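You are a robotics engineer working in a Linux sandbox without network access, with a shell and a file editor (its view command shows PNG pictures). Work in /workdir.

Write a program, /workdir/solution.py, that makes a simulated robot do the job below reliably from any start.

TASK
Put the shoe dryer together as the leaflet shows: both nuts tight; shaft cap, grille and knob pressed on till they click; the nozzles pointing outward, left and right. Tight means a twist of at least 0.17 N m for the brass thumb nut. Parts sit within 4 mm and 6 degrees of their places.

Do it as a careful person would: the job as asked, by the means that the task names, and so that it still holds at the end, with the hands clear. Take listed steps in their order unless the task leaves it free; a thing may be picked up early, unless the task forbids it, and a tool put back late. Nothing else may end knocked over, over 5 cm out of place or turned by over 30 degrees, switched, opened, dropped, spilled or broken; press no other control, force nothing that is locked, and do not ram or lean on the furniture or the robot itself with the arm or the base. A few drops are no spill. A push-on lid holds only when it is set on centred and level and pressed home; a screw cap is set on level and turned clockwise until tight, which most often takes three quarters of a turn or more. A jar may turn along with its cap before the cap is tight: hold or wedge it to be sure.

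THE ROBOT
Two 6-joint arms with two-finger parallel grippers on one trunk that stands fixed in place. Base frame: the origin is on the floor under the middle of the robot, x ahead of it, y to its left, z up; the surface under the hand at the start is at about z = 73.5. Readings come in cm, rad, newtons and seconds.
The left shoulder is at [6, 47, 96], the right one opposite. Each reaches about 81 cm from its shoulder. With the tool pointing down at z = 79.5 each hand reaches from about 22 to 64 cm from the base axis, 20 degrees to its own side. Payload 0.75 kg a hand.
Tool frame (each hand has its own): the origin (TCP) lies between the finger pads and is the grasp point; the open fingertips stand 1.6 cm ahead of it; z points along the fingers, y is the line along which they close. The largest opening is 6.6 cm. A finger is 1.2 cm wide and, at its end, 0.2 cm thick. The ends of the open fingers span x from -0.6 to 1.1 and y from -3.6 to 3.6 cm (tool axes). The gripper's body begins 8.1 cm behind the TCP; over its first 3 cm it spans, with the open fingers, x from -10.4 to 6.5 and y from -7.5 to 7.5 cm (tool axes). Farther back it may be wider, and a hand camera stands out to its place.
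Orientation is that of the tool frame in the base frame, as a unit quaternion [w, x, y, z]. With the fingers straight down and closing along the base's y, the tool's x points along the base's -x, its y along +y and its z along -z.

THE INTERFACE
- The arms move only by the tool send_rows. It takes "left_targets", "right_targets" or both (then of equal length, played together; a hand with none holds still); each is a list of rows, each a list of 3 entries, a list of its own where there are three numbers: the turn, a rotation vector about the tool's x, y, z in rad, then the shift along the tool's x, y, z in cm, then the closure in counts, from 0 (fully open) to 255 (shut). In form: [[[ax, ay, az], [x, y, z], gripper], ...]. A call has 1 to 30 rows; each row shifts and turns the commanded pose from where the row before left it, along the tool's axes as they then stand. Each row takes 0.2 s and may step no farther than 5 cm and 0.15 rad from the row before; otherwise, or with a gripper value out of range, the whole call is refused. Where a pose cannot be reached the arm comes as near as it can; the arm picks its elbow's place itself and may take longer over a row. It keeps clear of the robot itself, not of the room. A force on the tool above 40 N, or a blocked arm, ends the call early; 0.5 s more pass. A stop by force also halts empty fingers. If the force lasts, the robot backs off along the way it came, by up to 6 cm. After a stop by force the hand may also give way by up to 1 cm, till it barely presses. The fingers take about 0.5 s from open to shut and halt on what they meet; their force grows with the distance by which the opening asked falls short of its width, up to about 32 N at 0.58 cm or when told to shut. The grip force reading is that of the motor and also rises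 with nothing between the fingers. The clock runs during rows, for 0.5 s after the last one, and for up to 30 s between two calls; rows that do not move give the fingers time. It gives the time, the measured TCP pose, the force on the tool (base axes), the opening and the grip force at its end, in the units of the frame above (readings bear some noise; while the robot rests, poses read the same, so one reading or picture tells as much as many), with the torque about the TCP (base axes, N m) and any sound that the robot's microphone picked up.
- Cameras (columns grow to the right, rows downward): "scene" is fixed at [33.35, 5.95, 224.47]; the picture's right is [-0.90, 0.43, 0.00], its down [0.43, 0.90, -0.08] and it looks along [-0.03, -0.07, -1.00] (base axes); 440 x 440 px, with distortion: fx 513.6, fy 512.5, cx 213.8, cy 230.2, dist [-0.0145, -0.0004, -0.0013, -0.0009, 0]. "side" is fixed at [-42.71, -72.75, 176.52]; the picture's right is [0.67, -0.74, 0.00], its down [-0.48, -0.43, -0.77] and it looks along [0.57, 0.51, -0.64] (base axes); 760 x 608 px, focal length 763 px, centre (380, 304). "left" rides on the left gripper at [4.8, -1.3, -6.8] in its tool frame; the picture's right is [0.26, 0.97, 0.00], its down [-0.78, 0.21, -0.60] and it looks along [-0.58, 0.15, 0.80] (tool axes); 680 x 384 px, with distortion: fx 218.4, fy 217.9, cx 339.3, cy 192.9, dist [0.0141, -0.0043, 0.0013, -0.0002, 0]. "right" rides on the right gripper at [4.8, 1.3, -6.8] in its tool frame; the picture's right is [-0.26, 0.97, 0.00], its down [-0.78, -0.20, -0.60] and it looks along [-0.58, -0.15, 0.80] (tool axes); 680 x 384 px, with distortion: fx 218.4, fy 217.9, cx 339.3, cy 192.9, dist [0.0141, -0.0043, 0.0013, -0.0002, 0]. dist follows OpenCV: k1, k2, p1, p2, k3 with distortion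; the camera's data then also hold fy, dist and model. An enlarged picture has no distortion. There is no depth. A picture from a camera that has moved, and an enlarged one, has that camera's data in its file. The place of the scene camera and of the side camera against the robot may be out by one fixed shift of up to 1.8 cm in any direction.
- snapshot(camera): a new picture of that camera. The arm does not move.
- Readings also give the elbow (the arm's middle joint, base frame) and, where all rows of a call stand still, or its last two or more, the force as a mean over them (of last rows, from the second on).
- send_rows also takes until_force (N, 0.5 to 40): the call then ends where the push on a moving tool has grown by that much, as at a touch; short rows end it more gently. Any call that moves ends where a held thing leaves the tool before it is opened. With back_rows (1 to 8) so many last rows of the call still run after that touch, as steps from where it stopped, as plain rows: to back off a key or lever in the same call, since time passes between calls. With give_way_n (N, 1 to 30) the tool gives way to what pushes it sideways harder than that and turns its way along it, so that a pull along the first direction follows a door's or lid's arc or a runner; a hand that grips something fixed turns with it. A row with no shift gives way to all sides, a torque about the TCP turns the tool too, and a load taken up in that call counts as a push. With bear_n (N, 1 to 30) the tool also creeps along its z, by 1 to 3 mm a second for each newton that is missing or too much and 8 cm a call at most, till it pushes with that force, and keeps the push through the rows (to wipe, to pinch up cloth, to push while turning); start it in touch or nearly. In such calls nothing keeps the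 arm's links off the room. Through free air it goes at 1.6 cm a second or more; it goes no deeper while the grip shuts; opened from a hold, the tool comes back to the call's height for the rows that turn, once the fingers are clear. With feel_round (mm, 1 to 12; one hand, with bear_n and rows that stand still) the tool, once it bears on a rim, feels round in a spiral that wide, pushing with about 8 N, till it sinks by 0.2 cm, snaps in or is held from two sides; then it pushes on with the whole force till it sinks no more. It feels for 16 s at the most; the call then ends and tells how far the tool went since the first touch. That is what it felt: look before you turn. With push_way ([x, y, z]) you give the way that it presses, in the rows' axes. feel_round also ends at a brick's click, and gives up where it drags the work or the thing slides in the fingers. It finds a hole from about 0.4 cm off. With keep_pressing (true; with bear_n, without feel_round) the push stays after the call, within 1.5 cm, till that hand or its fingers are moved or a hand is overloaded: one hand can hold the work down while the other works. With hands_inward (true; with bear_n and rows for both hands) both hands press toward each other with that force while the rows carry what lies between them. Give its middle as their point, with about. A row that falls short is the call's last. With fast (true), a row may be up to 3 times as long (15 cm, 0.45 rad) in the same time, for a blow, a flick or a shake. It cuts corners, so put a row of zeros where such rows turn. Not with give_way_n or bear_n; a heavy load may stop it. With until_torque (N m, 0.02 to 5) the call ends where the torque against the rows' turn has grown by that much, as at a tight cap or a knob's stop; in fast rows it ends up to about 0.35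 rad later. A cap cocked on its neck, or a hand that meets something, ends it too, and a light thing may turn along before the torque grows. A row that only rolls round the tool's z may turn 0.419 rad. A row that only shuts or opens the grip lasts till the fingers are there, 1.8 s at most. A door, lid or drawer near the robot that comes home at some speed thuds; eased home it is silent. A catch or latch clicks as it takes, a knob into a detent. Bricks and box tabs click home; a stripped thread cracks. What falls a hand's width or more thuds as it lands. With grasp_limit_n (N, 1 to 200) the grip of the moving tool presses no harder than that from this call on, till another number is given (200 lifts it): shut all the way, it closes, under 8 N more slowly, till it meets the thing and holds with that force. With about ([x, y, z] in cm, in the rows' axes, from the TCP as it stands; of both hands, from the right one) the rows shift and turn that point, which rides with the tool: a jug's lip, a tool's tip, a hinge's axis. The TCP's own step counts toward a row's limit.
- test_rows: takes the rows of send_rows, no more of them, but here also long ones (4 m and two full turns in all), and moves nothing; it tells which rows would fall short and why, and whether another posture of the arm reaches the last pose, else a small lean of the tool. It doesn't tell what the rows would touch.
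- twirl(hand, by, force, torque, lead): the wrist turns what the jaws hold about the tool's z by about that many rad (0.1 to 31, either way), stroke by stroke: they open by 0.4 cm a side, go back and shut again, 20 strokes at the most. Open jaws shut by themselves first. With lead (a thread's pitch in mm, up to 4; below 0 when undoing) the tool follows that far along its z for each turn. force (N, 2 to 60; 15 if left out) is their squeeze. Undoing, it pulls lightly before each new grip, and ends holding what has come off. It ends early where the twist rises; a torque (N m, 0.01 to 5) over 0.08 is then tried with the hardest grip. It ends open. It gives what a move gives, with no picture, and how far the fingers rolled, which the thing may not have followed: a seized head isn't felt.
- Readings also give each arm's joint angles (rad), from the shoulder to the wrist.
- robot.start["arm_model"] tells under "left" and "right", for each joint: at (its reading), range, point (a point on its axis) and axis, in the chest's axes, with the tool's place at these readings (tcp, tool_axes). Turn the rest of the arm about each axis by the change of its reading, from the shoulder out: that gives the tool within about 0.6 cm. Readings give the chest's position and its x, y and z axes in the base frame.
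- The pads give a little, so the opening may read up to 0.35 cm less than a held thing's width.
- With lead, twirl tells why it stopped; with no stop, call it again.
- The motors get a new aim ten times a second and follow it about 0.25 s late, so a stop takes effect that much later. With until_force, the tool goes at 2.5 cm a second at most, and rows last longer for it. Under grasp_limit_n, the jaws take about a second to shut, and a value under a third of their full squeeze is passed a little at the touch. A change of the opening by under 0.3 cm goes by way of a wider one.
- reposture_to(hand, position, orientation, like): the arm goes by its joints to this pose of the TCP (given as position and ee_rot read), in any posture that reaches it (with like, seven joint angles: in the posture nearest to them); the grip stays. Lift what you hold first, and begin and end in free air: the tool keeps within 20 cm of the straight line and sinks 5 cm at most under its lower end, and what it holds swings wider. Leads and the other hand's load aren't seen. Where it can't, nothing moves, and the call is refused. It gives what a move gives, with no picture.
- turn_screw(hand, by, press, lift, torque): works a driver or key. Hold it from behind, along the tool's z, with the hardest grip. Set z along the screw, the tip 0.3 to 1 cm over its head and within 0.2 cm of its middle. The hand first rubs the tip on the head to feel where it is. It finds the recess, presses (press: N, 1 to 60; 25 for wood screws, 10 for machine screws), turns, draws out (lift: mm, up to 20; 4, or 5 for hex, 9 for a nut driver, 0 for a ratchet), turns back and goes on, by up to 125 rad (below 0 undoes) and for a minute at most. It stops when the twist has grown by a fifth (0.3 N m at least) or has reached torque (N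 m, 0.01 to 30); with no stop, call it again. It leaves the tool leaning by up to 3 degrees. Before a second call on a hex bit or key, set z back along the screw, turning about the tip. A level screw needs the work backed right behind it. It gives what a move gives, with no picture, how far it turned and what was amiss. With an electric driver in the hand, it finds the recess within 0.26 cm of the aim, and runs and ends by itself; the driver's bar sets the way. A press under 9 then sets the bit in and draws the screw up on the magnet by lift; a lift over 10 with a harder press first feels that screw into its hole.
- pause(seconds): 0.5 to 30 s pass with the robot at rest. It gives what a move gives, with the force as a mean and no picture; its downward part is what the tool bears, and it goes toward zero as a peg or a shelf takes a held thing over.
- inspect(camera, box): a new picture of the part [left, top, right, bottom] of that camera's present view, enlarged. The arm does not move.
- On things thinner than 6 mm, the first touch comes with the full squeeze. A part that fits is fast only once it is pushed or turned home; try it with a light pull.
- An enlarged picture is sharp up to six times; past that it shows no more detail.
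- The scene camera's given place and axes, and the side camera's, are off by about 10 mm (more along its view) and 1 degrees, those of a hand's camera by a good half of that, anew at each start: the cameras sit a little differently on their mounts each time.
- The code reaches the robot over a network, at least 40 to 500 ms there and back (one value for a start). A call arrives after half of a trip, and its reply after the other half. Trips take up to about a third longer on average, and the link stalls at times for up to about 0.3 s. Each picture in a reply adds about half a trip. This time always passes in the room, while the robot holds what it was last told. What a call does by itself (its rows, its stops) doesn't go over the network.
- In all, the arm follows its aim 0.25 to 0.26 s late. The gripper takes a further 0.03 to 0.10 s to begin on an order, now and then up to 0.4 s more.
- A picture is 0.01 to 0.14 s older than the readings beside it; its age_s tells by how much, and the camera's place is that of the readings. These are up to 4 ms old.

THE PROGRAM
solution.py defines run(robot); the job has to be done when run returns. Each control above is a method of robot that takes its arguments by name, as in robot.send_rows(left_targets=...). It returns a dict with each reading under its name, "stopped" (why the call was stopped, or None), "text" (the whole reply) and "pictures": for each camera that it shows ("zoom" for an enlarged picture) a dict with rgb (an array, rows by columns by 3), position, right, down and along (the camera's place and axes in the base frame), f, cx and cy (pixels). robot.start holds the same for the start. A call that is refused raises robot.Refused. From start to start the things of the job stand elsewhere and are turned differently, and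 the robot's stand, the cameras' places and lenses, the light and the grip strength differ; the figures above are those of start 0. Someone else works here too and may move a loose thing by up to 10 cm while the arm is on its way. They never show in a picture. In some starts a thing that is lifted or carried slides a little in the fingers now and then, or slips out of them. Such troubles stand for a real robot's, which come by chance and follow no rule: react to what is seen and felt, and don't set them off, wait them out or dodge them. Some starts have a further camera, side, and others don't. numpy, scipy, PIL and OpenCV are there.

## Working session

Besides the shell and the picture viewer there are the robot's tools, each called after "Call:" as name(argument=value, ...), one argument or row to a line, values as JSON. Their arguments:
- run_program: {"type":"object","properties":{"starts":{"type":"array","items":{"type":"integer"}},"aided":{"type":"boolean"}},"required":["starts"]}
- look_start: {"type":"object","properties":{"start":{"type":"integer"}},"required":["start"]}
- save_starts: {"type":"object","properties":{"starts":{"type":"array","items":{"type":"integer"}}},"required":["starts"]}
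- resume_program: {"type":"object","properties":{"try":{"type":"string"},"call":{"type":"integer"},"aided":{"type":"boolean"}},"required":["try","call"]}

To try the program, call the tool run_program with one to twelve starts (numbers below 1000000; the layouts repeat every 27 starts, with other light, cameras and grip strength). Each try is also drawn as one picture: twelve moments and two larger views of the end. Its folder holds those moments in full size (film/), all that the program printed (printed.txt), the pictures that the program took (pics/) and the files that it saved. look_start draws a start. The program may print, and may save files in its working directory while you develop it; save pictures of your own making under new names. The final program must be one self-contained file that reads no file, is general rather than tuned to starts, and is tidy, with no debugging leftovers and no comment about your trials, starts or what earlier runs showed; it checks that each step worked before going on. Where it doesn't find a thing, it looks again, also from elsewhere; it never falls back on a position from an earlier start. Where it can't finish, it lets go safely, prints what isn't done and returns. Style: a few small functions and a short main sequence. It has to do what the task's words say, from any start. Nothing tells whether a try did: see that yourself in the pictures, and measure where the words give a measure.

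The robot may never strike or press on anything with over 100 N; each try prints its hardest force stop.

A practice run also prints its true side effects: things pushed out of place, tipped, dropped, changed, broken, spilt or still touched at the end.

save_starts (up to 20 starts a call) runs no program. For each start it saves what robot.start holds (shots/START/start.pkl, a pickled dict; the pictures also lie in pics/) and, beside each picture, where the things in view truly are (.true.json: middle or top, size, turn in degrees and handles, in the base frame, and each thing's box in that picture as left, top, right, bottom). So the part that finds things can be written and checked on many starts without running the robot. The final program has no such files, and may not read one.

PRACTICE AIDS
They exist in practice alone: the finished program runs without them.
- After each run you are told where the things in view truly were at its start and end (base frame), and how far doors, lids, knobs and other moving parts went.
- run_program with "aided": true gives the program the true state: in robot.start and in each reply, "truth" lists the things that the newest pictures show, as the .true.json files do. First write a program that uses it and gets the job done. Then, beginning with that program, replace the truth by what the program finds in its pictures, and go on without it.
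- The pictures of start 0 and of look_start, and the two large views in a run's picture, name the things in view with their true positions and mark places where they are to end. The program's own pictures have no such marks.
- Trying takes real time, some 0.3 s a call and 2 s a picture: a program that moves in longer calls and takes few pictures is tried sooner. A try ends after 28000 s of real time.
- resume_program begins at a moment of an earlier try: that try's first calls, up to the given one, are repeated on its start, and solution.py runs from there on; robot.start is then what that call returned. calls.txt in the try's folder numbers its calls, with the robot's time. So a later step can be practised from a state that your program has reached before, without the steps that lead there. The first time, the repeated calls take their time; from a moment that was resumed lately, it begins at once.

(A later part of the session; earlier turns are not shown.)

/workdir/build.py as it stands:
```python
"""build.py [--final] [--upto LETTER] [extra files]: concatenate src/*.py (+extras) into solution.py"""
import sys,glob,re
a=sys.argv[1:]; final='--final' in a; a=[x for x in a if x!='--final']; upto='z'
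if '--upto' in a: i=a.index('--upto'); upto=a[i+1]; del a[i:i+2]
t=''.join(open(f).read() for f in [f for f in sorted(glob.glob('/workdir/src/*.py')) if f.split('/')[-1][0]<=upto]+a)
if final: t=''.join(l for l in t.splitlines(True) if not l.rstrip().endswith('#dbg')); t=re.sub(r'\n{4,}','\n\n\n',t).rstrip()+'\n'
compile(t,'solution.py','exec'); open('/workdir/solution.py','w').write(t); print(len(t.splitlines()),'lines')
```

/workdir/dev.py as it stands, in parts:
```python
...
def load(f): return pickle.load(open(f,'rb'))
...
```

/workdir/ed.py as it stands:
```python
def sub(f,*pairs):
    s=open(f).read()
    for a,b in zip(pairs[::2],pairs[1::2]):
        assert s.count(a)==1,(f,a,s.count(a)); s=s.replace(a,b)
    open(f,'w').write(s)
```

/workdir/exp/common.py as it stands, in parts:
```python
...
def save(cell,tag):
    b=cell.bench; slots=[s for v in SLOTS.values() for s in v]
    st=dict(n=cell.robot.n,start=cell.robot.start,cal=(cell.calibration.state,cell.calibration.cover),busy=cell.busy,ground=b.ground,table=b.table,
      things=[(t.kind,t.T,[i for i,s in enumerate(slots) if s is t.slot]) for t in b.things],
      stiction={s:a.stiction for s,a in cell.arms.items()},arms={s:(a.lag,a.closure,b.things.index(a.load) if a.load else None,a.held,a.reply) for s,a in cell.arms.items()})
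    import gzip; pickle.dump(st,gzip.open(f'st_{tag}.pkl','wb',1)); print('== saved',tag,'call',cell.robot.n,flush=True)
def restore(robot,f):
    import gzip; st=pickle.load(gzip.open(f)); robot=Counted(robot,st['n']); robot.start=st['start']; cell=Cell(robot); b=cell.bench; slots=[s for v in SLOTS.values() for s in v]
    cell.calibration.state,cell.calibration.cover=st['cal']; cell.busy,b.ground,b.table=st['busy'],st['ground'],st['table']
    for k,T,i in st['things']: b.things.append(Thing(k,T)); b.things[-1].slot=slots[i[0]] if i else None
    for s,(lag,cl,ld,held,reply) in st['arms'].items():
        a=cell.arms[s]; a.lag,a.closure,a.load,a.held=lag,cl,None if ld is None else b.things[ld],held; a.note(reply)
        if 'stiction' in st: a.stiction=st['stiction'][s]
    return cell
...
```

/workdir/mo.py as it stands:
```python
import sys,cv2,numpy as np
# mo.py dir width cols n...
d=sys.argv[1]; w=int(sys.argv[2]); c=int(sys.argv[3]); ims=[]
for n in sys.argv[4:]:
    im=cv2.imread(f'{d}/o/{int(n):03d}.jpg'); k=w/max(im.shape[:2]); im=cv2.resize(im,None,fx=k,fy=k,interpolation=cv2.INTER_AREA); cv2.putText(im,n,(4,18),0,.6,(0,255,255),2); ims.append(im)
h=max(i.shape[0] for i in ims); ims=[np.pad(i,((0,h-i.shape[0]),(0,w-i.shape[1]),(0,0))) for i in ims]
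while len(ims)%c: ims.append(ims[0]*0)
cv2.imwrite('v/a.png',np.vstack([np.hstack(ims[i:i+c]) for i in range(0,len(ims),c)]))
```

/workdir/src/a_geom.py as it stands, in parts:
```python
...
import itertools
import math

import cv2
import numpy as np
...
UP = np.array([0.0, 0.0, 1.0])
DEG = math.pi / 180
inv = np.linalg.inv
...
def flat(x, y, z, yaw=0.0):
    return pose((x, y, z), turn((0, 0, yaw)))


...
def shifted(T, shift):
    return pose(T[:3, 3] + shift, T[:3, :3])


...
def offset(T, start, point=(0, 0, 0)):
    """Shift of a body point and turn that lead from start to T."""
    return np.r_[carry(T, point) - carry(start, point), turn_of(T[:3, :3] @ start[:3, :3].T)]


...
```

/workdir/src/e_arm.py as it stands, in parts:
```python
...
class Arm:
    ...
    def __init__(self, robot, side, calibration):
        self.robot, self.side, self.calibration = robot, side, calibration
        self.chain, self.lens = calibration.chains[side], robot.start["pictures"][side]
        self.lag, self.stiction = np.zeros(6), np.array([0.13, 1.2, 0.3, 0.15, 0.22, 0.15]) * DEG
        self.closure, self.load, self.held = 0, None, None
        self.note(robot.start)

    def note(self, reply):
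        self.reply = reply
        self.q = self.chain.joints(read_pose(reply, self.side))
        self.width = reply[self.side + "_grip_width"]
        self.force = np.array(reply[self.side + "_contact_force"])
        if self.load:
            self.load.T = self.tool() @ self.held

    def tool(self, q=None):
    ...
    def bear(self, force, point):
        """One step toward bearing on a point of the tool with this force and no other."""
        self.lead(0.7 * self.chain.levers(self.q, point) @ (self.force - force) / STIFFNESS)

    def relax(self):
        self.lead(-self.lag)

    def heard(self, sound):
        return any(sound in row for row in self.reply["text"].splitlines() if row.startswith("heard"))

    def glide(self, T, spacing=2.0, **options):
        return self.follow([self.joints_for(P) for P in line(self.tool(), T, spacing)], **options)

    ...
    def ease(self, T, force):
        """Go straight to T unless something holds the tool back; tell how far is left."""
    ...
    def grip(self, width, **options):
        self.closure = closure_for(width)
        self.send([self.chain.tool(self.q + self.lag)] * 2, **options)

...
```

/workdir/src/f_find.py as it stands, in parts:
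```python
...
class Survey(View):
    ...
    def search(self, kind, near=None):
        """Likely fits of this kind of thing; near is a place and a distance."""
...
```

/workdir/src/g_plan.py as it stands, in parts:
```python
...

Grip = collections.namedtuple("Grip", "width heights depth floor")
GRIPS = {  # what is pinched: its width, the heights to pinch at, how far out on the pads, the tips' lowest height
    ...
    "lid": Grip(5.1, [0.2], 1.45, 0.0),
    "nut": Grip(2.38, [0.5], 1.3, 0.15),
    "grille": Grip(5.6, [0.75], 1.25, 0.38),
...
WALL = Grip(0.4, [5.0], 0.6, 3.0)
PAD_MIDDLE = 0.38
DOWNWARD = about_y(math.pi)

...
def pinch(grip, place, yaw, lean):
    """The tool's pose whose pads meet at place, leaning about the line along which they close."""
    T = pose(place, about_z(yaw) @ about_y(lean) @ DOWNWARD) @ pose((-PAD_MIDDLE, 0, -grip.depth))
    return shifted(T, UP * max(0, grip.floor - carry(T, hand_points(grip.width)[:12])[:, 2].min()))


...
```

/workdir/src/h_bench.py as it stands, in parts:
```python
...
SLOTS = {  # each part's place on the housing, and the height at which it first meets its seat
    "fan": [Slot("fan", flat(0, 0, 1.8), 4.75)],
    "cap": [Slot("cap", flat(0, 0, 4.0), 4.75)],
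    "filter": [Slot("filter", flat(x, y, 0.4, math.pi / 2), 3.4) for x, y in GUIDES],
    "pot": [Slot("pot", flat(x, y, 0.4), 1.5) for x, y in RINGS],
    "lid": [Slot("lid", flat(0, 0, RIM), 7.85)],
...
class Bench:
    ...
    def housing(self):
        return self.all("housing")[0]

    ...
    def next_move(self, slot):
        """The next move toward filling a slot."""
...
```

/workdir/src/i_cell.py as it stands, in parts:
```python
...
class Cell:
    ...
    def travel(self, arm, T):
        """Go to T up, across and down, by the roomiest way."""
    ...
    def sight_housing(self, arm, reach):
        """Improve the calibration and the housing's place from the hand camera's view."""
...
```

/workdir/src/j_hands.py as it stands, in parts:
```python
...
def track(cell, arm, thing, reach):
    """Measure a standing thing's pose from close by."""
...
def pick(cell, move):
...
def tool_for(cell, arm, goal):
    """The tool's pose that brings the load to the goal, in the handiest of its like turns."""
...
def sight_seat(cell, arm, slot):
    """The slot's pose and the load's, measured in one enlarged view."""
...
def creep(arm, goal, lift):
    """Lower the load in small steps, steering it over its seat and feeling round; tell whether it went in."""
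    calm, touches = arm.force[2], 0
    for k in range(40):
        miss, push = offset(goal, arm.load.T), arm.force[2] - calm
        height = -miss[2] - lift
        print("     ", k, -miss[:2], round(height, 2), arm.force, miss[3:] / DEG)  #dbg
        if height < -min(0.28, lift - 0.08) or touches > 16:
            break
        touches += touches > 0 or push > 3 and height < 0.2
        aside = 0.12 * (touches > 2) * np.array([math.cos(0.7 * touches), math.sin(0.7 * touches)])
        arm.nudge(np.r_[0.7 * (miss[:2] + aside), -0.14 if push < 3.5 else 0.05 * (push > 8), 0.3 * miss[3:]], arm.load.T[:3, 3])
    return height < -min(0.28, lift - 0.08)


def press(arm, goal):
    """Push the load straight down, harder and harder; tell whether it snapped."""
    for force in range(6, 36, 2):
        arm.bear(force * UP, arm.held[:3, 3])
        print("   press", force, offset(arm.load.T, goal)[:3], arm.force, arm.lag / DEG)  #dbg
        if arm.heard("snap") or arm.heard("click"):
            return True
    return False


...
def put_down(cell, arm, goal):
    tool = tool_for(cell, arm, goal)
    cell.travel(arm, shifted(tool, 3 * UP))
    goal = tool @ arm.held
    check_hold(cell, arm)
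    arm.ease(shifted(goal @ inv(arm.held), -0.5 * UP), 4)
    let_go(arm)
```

Call:
run_program(
  starts=[19],
)

```text
start 19: the program ran to its end; ended at 419 s after 282 calls; force stops 0; side effects: none; picture: runs/018_start19/film.png
truly, at the start (base frame, cm): dryer housing middle [39.0, 6.5, 77.5], turned -90.0 degrees; yellow fan wheel middle [22.0, 19.4, 74.6], turned 95.0 degrees; blue filter middle [23.8, 40.2, 76.5], turned 3.0 degrees; green charcoal pot middle [22.0, 50.1, 75.6], turned 126.0 degrees; blue filter middle [24.0, 35.8, 76.5], turned 3.0 degrees; green charcoal pot middle [54.5, 6.5, 75.6], turned -73.0 degrees; dryer lid middle [42.3, 38.9, 74.8], turned -71.0 degrees; long air tube middle [50.2, -23.3, 80.6], turned 29.0 degrees; orange nozzle middle [53.0, -17.9, 75.0], turned -11.0 degrees; long air tube middle [21.3, -23.0, 80.6], turned 34.0 degrees; orange nozzle middle [37.3, -18.6, 77.9], turned 176.0 degrees; short air tube middle [28.6, -30.4, 77.6], turned -152.0 degrees; orange nozzle middle [36.8, -25.6, 77.9], turned 176.0 degrees; short air tube middle [56.2, -10.5, 77.6], turned -103.0 degrees; orange nozzle middle [46.2, -39.9, 77.1], turned -20.0 degrees; red shaft cap middle [20.3, -5.8, 74.2], turned 94.0 degrees
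truly, at the end (base frame, cm): dryer housing middle [38.9, 6.4, 77.5], turned -90.0 degrees; yellow fan wheel middle [38.9, 6.4, 76.6], turned -84.0 degrees; blue filter middle [39.0, 10.5, 76.7], turned 0.0 degrees; green charcoal pot middle [38.9, -2.8, 76.4], turned -144.0 degrees; blue filter middle [39.0, 2.1, 76.7], turned 180.0 degrees; green charcoal pot middle [39.0, 15.5, 76.4], turned 30.0 degrees; dryer lid middle [39.0, 6.3, 81.0], turned -90.0 degrees; long air tube middle [50.2, -23.3, 80.6], turned 29.0 degrees; orange nozzle middle [53.0, -17.9, 75.0], turned -11.0 degrees; long air tube middle [21.3, -23.0, 80.6], turned 34.0 degrees; orange nozzle middle [37.3, -18.6, 77.9], turned 176.0 degrees; short air tube middle [28.6, -30.4, 77.6], turned -152.0 degrees; orange nozzle middle [36.8, -25.6, 77.9], turned 176.0 degrees; short air tube middle [56.2, -10.5, 77.6], turned -103.0 degrees; orange nozzle middle [46.2, -39.9, 77.1], turned -20.0 degrees; red shaft cap middle [38.9, 6.4, 78.5], turned -24.0 degrees
```

```bash
cd /workdir; ./lg | sed -n '/MOVE cap/,$p'
```

```text
MOVE cap right True 6.042239623765491 [20.66 -5.79 75.57] [-0.37  0.   -0.93]
  track cap 0.46 122 [ 0.03  0.24 -0.29] [ 0.04 -0.07  1.79]
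  track cap 0.59 118 [-0.04 -0.04 -0.15] [0.44 0.03 0.05]
   ease 1.11 left 0.13 [1.6 0.1 1.3] None
  at pick [-0.08  0.04 -0.09]
== saved hover_cap call 87
  housing 0.53 348 [-0.13 -0.22 -0.24] [ 0.45 -0.47 -0.33]
  seat 0.65 265 [0.   0.01 0.04] load off [0.33 0.08 4.02 0.29 0.16 0.04]
  seat 0.63 130 [-0.05 -0.    0.02] load off [-0.06  0.19  1.41  0.6   0.13  0.06]
      3 [-0.08 -0.05] -0.04 [-1.7 -3.   1. ] [-0.21 -0.08 -0.04]
      4 [-0.09 -0.08] -0.18 [-1.7 -3.5  1.5] [-0.16 -0.19 -0.06]
      5 [-0.07 -0.12] -0.27 [-1.2 -1.   1.6] [ 0.09  0.09 -0.03]
      6 [-0.06 -0.06] -0.53 [-3.3 -5.7  3.4] [ 0.27  0.03 -0.07]
    TEXT 98 heard: snap
   ease 0.72 left 0.61 [-0.7 -1.4 -4.2] stopped in row 2 (right hand): the force
  seat 0.59 33 [ 0.01 -0.02  0.02] load off [-0.12 -0.01  0.1  -0.9   0.75  0.02]
== saved in_cap call 99
   press 6 [-0.16 -0.18  0.09] [0.3 2.2 1.5] [-0.13  1.53 -0.4   0.18  1.47 -0.35]
   press 8 [-0.16 -0.18  0.08] [5.  6.6 7.3] [-0.07  1.98  0.01  0.33  1.51 -0.54]
   press 10 [-0.15 -0.18  0.08] [-1.6 -2.3  9.1] [-0.13  2.01 -0.37  0.18  0.63 -0.33]
   press 12 [-0.15 -0.18  0.07] [ 1.5  2.5 13.9] [-0.14  2.25  0.17  0.37  1.01 -0.45]
   press 14 [-0.17 -0.18  0.08] [-1.9 -4.9  9. ] [-0.13  2.16  0.08  0.26  0.48 -0.37]
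   press 16 [-0.17 -0.2   0.07] [ 4.4  6.9 12.7] [-0.25  2.8   1.12  0.38  1.35 -0.56]
   press 18 [-0.18 -0.19  0.07] [ 1.4  3.  16.4] [-0.21  3.01  1.    0.1   0.53 -0.35]
   press 20 [-0.17 -0.19  0.06] [ 0.3  2.4 18. ] [-0.17  3.2   1.08  0.14  0.29 -0.34]
   press 22 [-0.15 -0.18 -0.02] [ 1.5  1.9 22.2] [-0.12  3.61  0.7   0.44  0.97 -0.56]
   press 24 [-0.16 -0.18 -0.03] [-0.7 -2.4 22.8] [-0.15  3.7   0.65  0.42  0.79 -0.57]
   press 26 [-0.17 -0.19 -0.04] [ 1.   2.1 22.8] [-0.21  4.03  1.04  0.39  1.29 -0.58]
   press 28 [-0.17 -0.19 -0.07] [ 1.4  1.4 25.3] [-0.19  4.36  1.29  0.43  1.29 -0.58]
   press 30 [-0.17 -0.18 -0.11] [ 1.2  0.9 25.8] [-0.24  4.63  1.58  0.4   1.3  -0.59]
   press 32 [-0.17 -0.18 -0.14] [ 4.7  8.5 31.6] [-0.2   5.14  1.8  -0.01  1.72 -0.04]
   press 34 [-0.16 -0.17 -0.16] [-0.4 -0.5 33.3] [-0.19  5.11  1.18  0.15  0.81 -0.25]
  seat 0.65 32 [-0.13 -0.12 -0.01] load off [-0.07 -0.    0.05  0.74  0.79  0.  ]
  track cap 0.56 122 [0.05 0.04 0.02] [-0.13 -0.07  0.27]
  FINAL [-0.1  -0.08  0.04]
== saved cap0 call 119
MOVE filter left True 6.937019022794286 [24.34 35.88 78.95] [-0.12 -0.01 -0.99]
  track filter 0.51 88 [ 0.13 -0.05  0.09] [-0.   -0.01 -0.9 ]
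  track filter 0.68 149 [ 0.82  0.11 -0.18] [ 0.18 -0.03  0.1 ]
   ease 1.21 left 0.07 [ 0.8 -0.8  1.8] None
  at pick [0.03 0.02 0.06]
== saved hover_filter call 133
  housing 0.69 551 [-0.01 -0.01 -0.  ] [-0.4   1.02 -0.01]
  seat 0.69 446 [-0.04  0.    0.01] load off [ 0.18  0.08  5.33  0.63 -0.3   0.39]
  seat 0.74 336 [-0.04  0.   -0.02] load off [-0.07  0.01  3.78  0.23  0.06 -0.11]
      3 [0.01 0.18] -0.11 [-4.6  6.3  0.3] [-0.38 -0.3   0.5 ]
      4 [0.04 0.14] -0.12 [-3.5  5.2  2.7] [-0.23 -0.19  0.17]
      5 [0.03 0.09] -0.2 [-2.7  4.5  1.8] [-0.19 -0.19 -0.17]
      6 [-0.06 -0.03] -0.44 [-3.1  3.1  1.6] [-0.19 -0.2  -0.04]
   ease 3.06 left 0.57 [0.  0.4 3.7] stopped in row 7 (left hand): the force 
   ease 0.57 left 0.53 [-0.8  3.2  1.9] stopped in row 2 (left hand): the force 
  seat 0.8 145 [-0.01  0.01 -0.03] load off [-0.02 -0.15  0.02 -0.59  1.18 -0.64]
  track filter 0.84 114 [ 0.01 -0.04  0.03] [-0.39  0.34  0.55]
  FINAL [ 0.02 -0.18  0.04]
== saved filter0 call 150
MOVE filter left True 6.668173554468512 [24.15 40.28 78.87] [-0.26 -0.02 -0.97]
  track filter 0.76 138 [ 1.01  0.15 -0.17] [ 0.21  0.06 -0.21]
  track filter 0.72 125 [-0.02 -0.06  0.05] [-0.13 -0.12  0.01]
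   ease 1.12 left 0.09 [1.1 0.2 2.2] None
  at pick [ 0.05 -0.06  0.02]
== saved hover_filter call 162
  housing 0.58 615 [ 0.04 -0.12  0.07] [ 0.   -0.25  0.27]
  seat 0.57 468 [ 0.04 -0.02  0.03] load off [-0.43  0.13  5.55  0.53  0.35 -0.87]
  seat 0.6 316 [ 0.01 -0.02  0.  ] load off [ 0.17 -0.    3.73 -0.05 -0.16 -0.16]
      3 [0.02 0.15] 0.12 [-0.1  1.2  0.9] [-0.08 -0.07  0.01]
      4 [0.04 0.06] 0.06 [-0.1 -0.1  1.7] [0.04 0.04 0.  ]
      5 [-0.    0.05] -0.13 [-0.2  0.3  1.1] [-0.07  0.04  0.03]
      6 [-0.02 -0.02] -0.22 [-0.4  0.8  1.4] [0.05 0.04 0.02]
      7 [-0.03 -0.01] -0.26 [-1.   3.5  3.6] [0.05 0.04 0.03]
      8 [-0.01  0.03] -0.28 [-2.1  3.1  4. ] [-0.07  0.04  0.04]
   ease 3.22 left 0.48 [1.5 0.2 4.2] stopped in row 7 (left hand): the force 
   ease 0.48 left 0.48 [-0.1  0.7  4.2] stopped in row 1 (left hand): the force 
  seat 0.7 128 [ 0.04 -0.01 -0.03] load off [-0.02  0.02 -0.01  0.62  0.39 -0.12]
  track filter 0.81 86 [ 0.08 -0.04  0.06] [ 0.66 -0.07  0.06]
  FINAL [ 0.1  -0.01  0.02]
== saved filter1 call 181
MOVE pot left True 5.201662325842225 [22.22 50.37 76.88] [-0.25 -0.05 -0.97]
  track pot 0.38 129 [ 1.86 -0.1  -0.03] [ 0.19 -0.26  0.12]
  track pot 0.79 124 [-0.44 -0.28  0.04] [-0.55  0.46 -0.44]
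   ease 1.02 left 0.13 [1.3 0.3 2. ] None
  at pick [-0.08 -0.01 -0.09]
== saved hover_pot call 193
  housing 0.62 256 [-0.2   0.06 -0.01] [-0.38  0.39  0.01]
  seat 0.66 147 [-0.03 -0.02  0.07] load off [-0.12  0.54  2.55  1.8  -0.13  0.03]
  seat 0.69 104 [-0.03 -0.03  0.02] load off [ 0.31  0.21  1.77 -0.15 -0.12 -0.03]
      3 [-0.07  0.14] -0.07 [-3.9  5.4 -0.6] [-0.08 -0.16 -0.31]
      4 [-0.11  0.16] -0.24 [-4.6  5.1  0.2] [-0.3  -0.27 -0.3 ]
      5 [-0.07  0.07] -0.44 [-4.1  5.5  0.7] [-0.3  -0.28 -0.3 ]
   ease 1.16 left 0.62 [-0.6  0.8  1.6] stopped in row 3 (left hand): the force 
   ease 0.62 left 0.63 [-1.6  1.8  2.8] stopped in row 1 (left hand): the force 
  seat 0.74 59 [ 0.   -0.02 -0.02] load off [ 0.   -0.12  0.17 -0.39  0.55  0.01]
  track pot 0.82 130 [ 0.01  0.07 -0.01] [ 0.03 -0.31  1.07]
  FINAL [ 0.04 -0.04  0.11]
== saved pot0 call 209
MOVE pot left True 4.201598177392284 [54.19  7.   76.81] [ 0.37 -0.08 -0.93]
  track pot 0.77 125 [ 0.21 -0.94 -0.07] [-0.3   0.37  0.  ]
  track pot 0.71 73 [-0.03  0.01 -0.03] [-0.12  0.03  0.34]
   ease 0.88 left 0.04 [-6.   5.4  1.1] None
  at pick [ 0.03  0.02 -0.01]
== saved hover_pot call 221
  housing 0.58 174 [ 0.18 -0.01  0.12] [ 0.02 -0.3   0.07]
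  seat 0.61 140 [ 0.04 -0.02  0.09] load off [-0.3  -0.1   4.07 -0.31 -0.12  0.08]
  seat 0.61 85 [0.1  0.   0.01] load off [ 0.14  0.03  1.86  0.35  0.14 -0.05]
      4 [-0.03  0.08] 0.04 [ 2.6 -2.2  0.6] [ 0.11  0.26 -0.01]
      5 [-0.13  0.14] 0.03 [-4.1  4.   0. ] [-0.12  0.01 -0.07]
      6 [-0.02 -0.01] -0.1 [-4.2  4.9 -0.2] [-0.13  0.02 -0.08]
      7 [-0.01 -0.03] -0.13 [-3.5  2.   1. ] [-0.13  0.02 -0.08]
      8 [ 0.02 -0.1 ] -0.21 [-0.6  2.2  0.6] [ 0.11  0.1  -0.05]
      9 [ 0.06 -0.13] -0.24 [-0.9  0.9  3.3] [ 0.11  0.1  -0.05]
      10 [ 0.04 -0.12] -0.26 [-0.5  0.3  3.7] [ 0.11  0.1  -0.05]
      11 [ 0.02 -0.06] -0.47 [ 0.3 -0.4  1.6] [0.37 0.16 0.09]
   ease 1.14 left 0.68 [-0.9  1.4  0. ] stopped in row 3 (left hand): the force 
   ease 0.68 left 0.69 [-1.9  2.3 -0.6] stopped in row 1 (left hand): the force 
  seat 0.73 53 [ 0.07  0.01 -0.01] load off [ 0.09 -0.06  0.19  0.01 -0.07  0.03]
  track pot 0.81 68 [-0.   -0.02 -0.06] [ 0.01  0.05 -0.  ]
  FINAL [ 0.06 -0.07  0.11]
== saved pot1 call 243
MOVE lid left True 1.1951677344309477 [37.55 37.11 75.15] [ 0. -0. -1.]
  track lid 0.75 530 [ 1.12 -0.52 -0.04] [-0.35  0.23 -1.03]
  track lid 0.78 494 [-0.14  0.01 -0.08] [-0.22  0.14  0.09]
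   ease 0.93 left 0.08 [0.1 0.7 1.8] None
  at pick [-0.05 -0.02 -0.06]
== saved hover_lid call 254
  housing 0.0 0 [0. 0. 0.] [0. 0. 0.]
  seat 0.0 0 [0. 0. 0.] load off [ 0.01  0.45  4.15  1.51 -0.19  0.29]
  seat 0.87 17 [-0.06  0.    0.  ] load off [ 0.28 -0.03  2.64 -0.06 -0.22 -0.55]
      5 [ 0.   -0.02] 0.12 [ 0.3 -1.2  0.5] [ 0.04 -0.05 -0.14]
      6 [-0.01 -0.02] -0.02 [ 1.2 -0.3 -0.1] [ 0.04 -0.06 -0.13]
      7 [ 0.   -0.07] -0.09 [ 1.7 -0.8  6.6] [ 0.12  0.02 -0.12]
      8 [ 0.   -0.07] -0.1 [ 2.  -0.1 11.2] [ 0.12  0.02 -0.12]
      9 [ 0.   -0.07] -0.1 [ 1.9 -1.6  9.4] [ 0.12  0.02 -0.12]
      10 [ 0.01 -0.07] -0.08 [ 1.6 -5.2 11.4] [0.27 0.19 0.06]
      11 [-0.   -0.08] -0.06 [ 4.5 -7.2 10.1] [0.36 0.43 0.17]
      12 [-0.01 -0.07] -0.06 [ 3.1 -4.2  6.6] [0.36 0.43 0.17]
      13 [-0.02 -0.06] -0.06 [ 4.2 -4.5  6.8] [0.36 0.43 0.17]
      14 [-0.23  0.23] -0.08 [-1.5  1.6  2.6] [-0.36 -0.    0.15]
      15 [-0.22  0.21] -0.1 [-3.9  5.2  2.3] [-0.67 -0.18  0.04]
      16 [-0.04  0.05] -0.19 [-0.7  3.   0.7] [-0.6  -0.09  0.03]
      17 [-0.07  0.03] -0.64 [-0.4  2.3  0.1] [-0.44 -0.57  0.04]
   ease 1.75 left 0.47 [-0.7 -1.2 -1. ] stopped in row 4 (left hand): the force 
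   ease 0.47 left 0.47 [-0.1 -0.4 -0.9] stopped in row 1 (left hand): the force 
  seat 0.47 119 [-0.07  0.08 -0.01] load off [ 0.11  0.02 -0.05 -0.4   0.17 -0.02]
  track lid 0.74 466 [ 0.03 -0.05 -0.06] [ 0.1   0.14 -0.07]
  FINAL [ 0.12  0.05 -0.12]
== saved lid0 call 282
```

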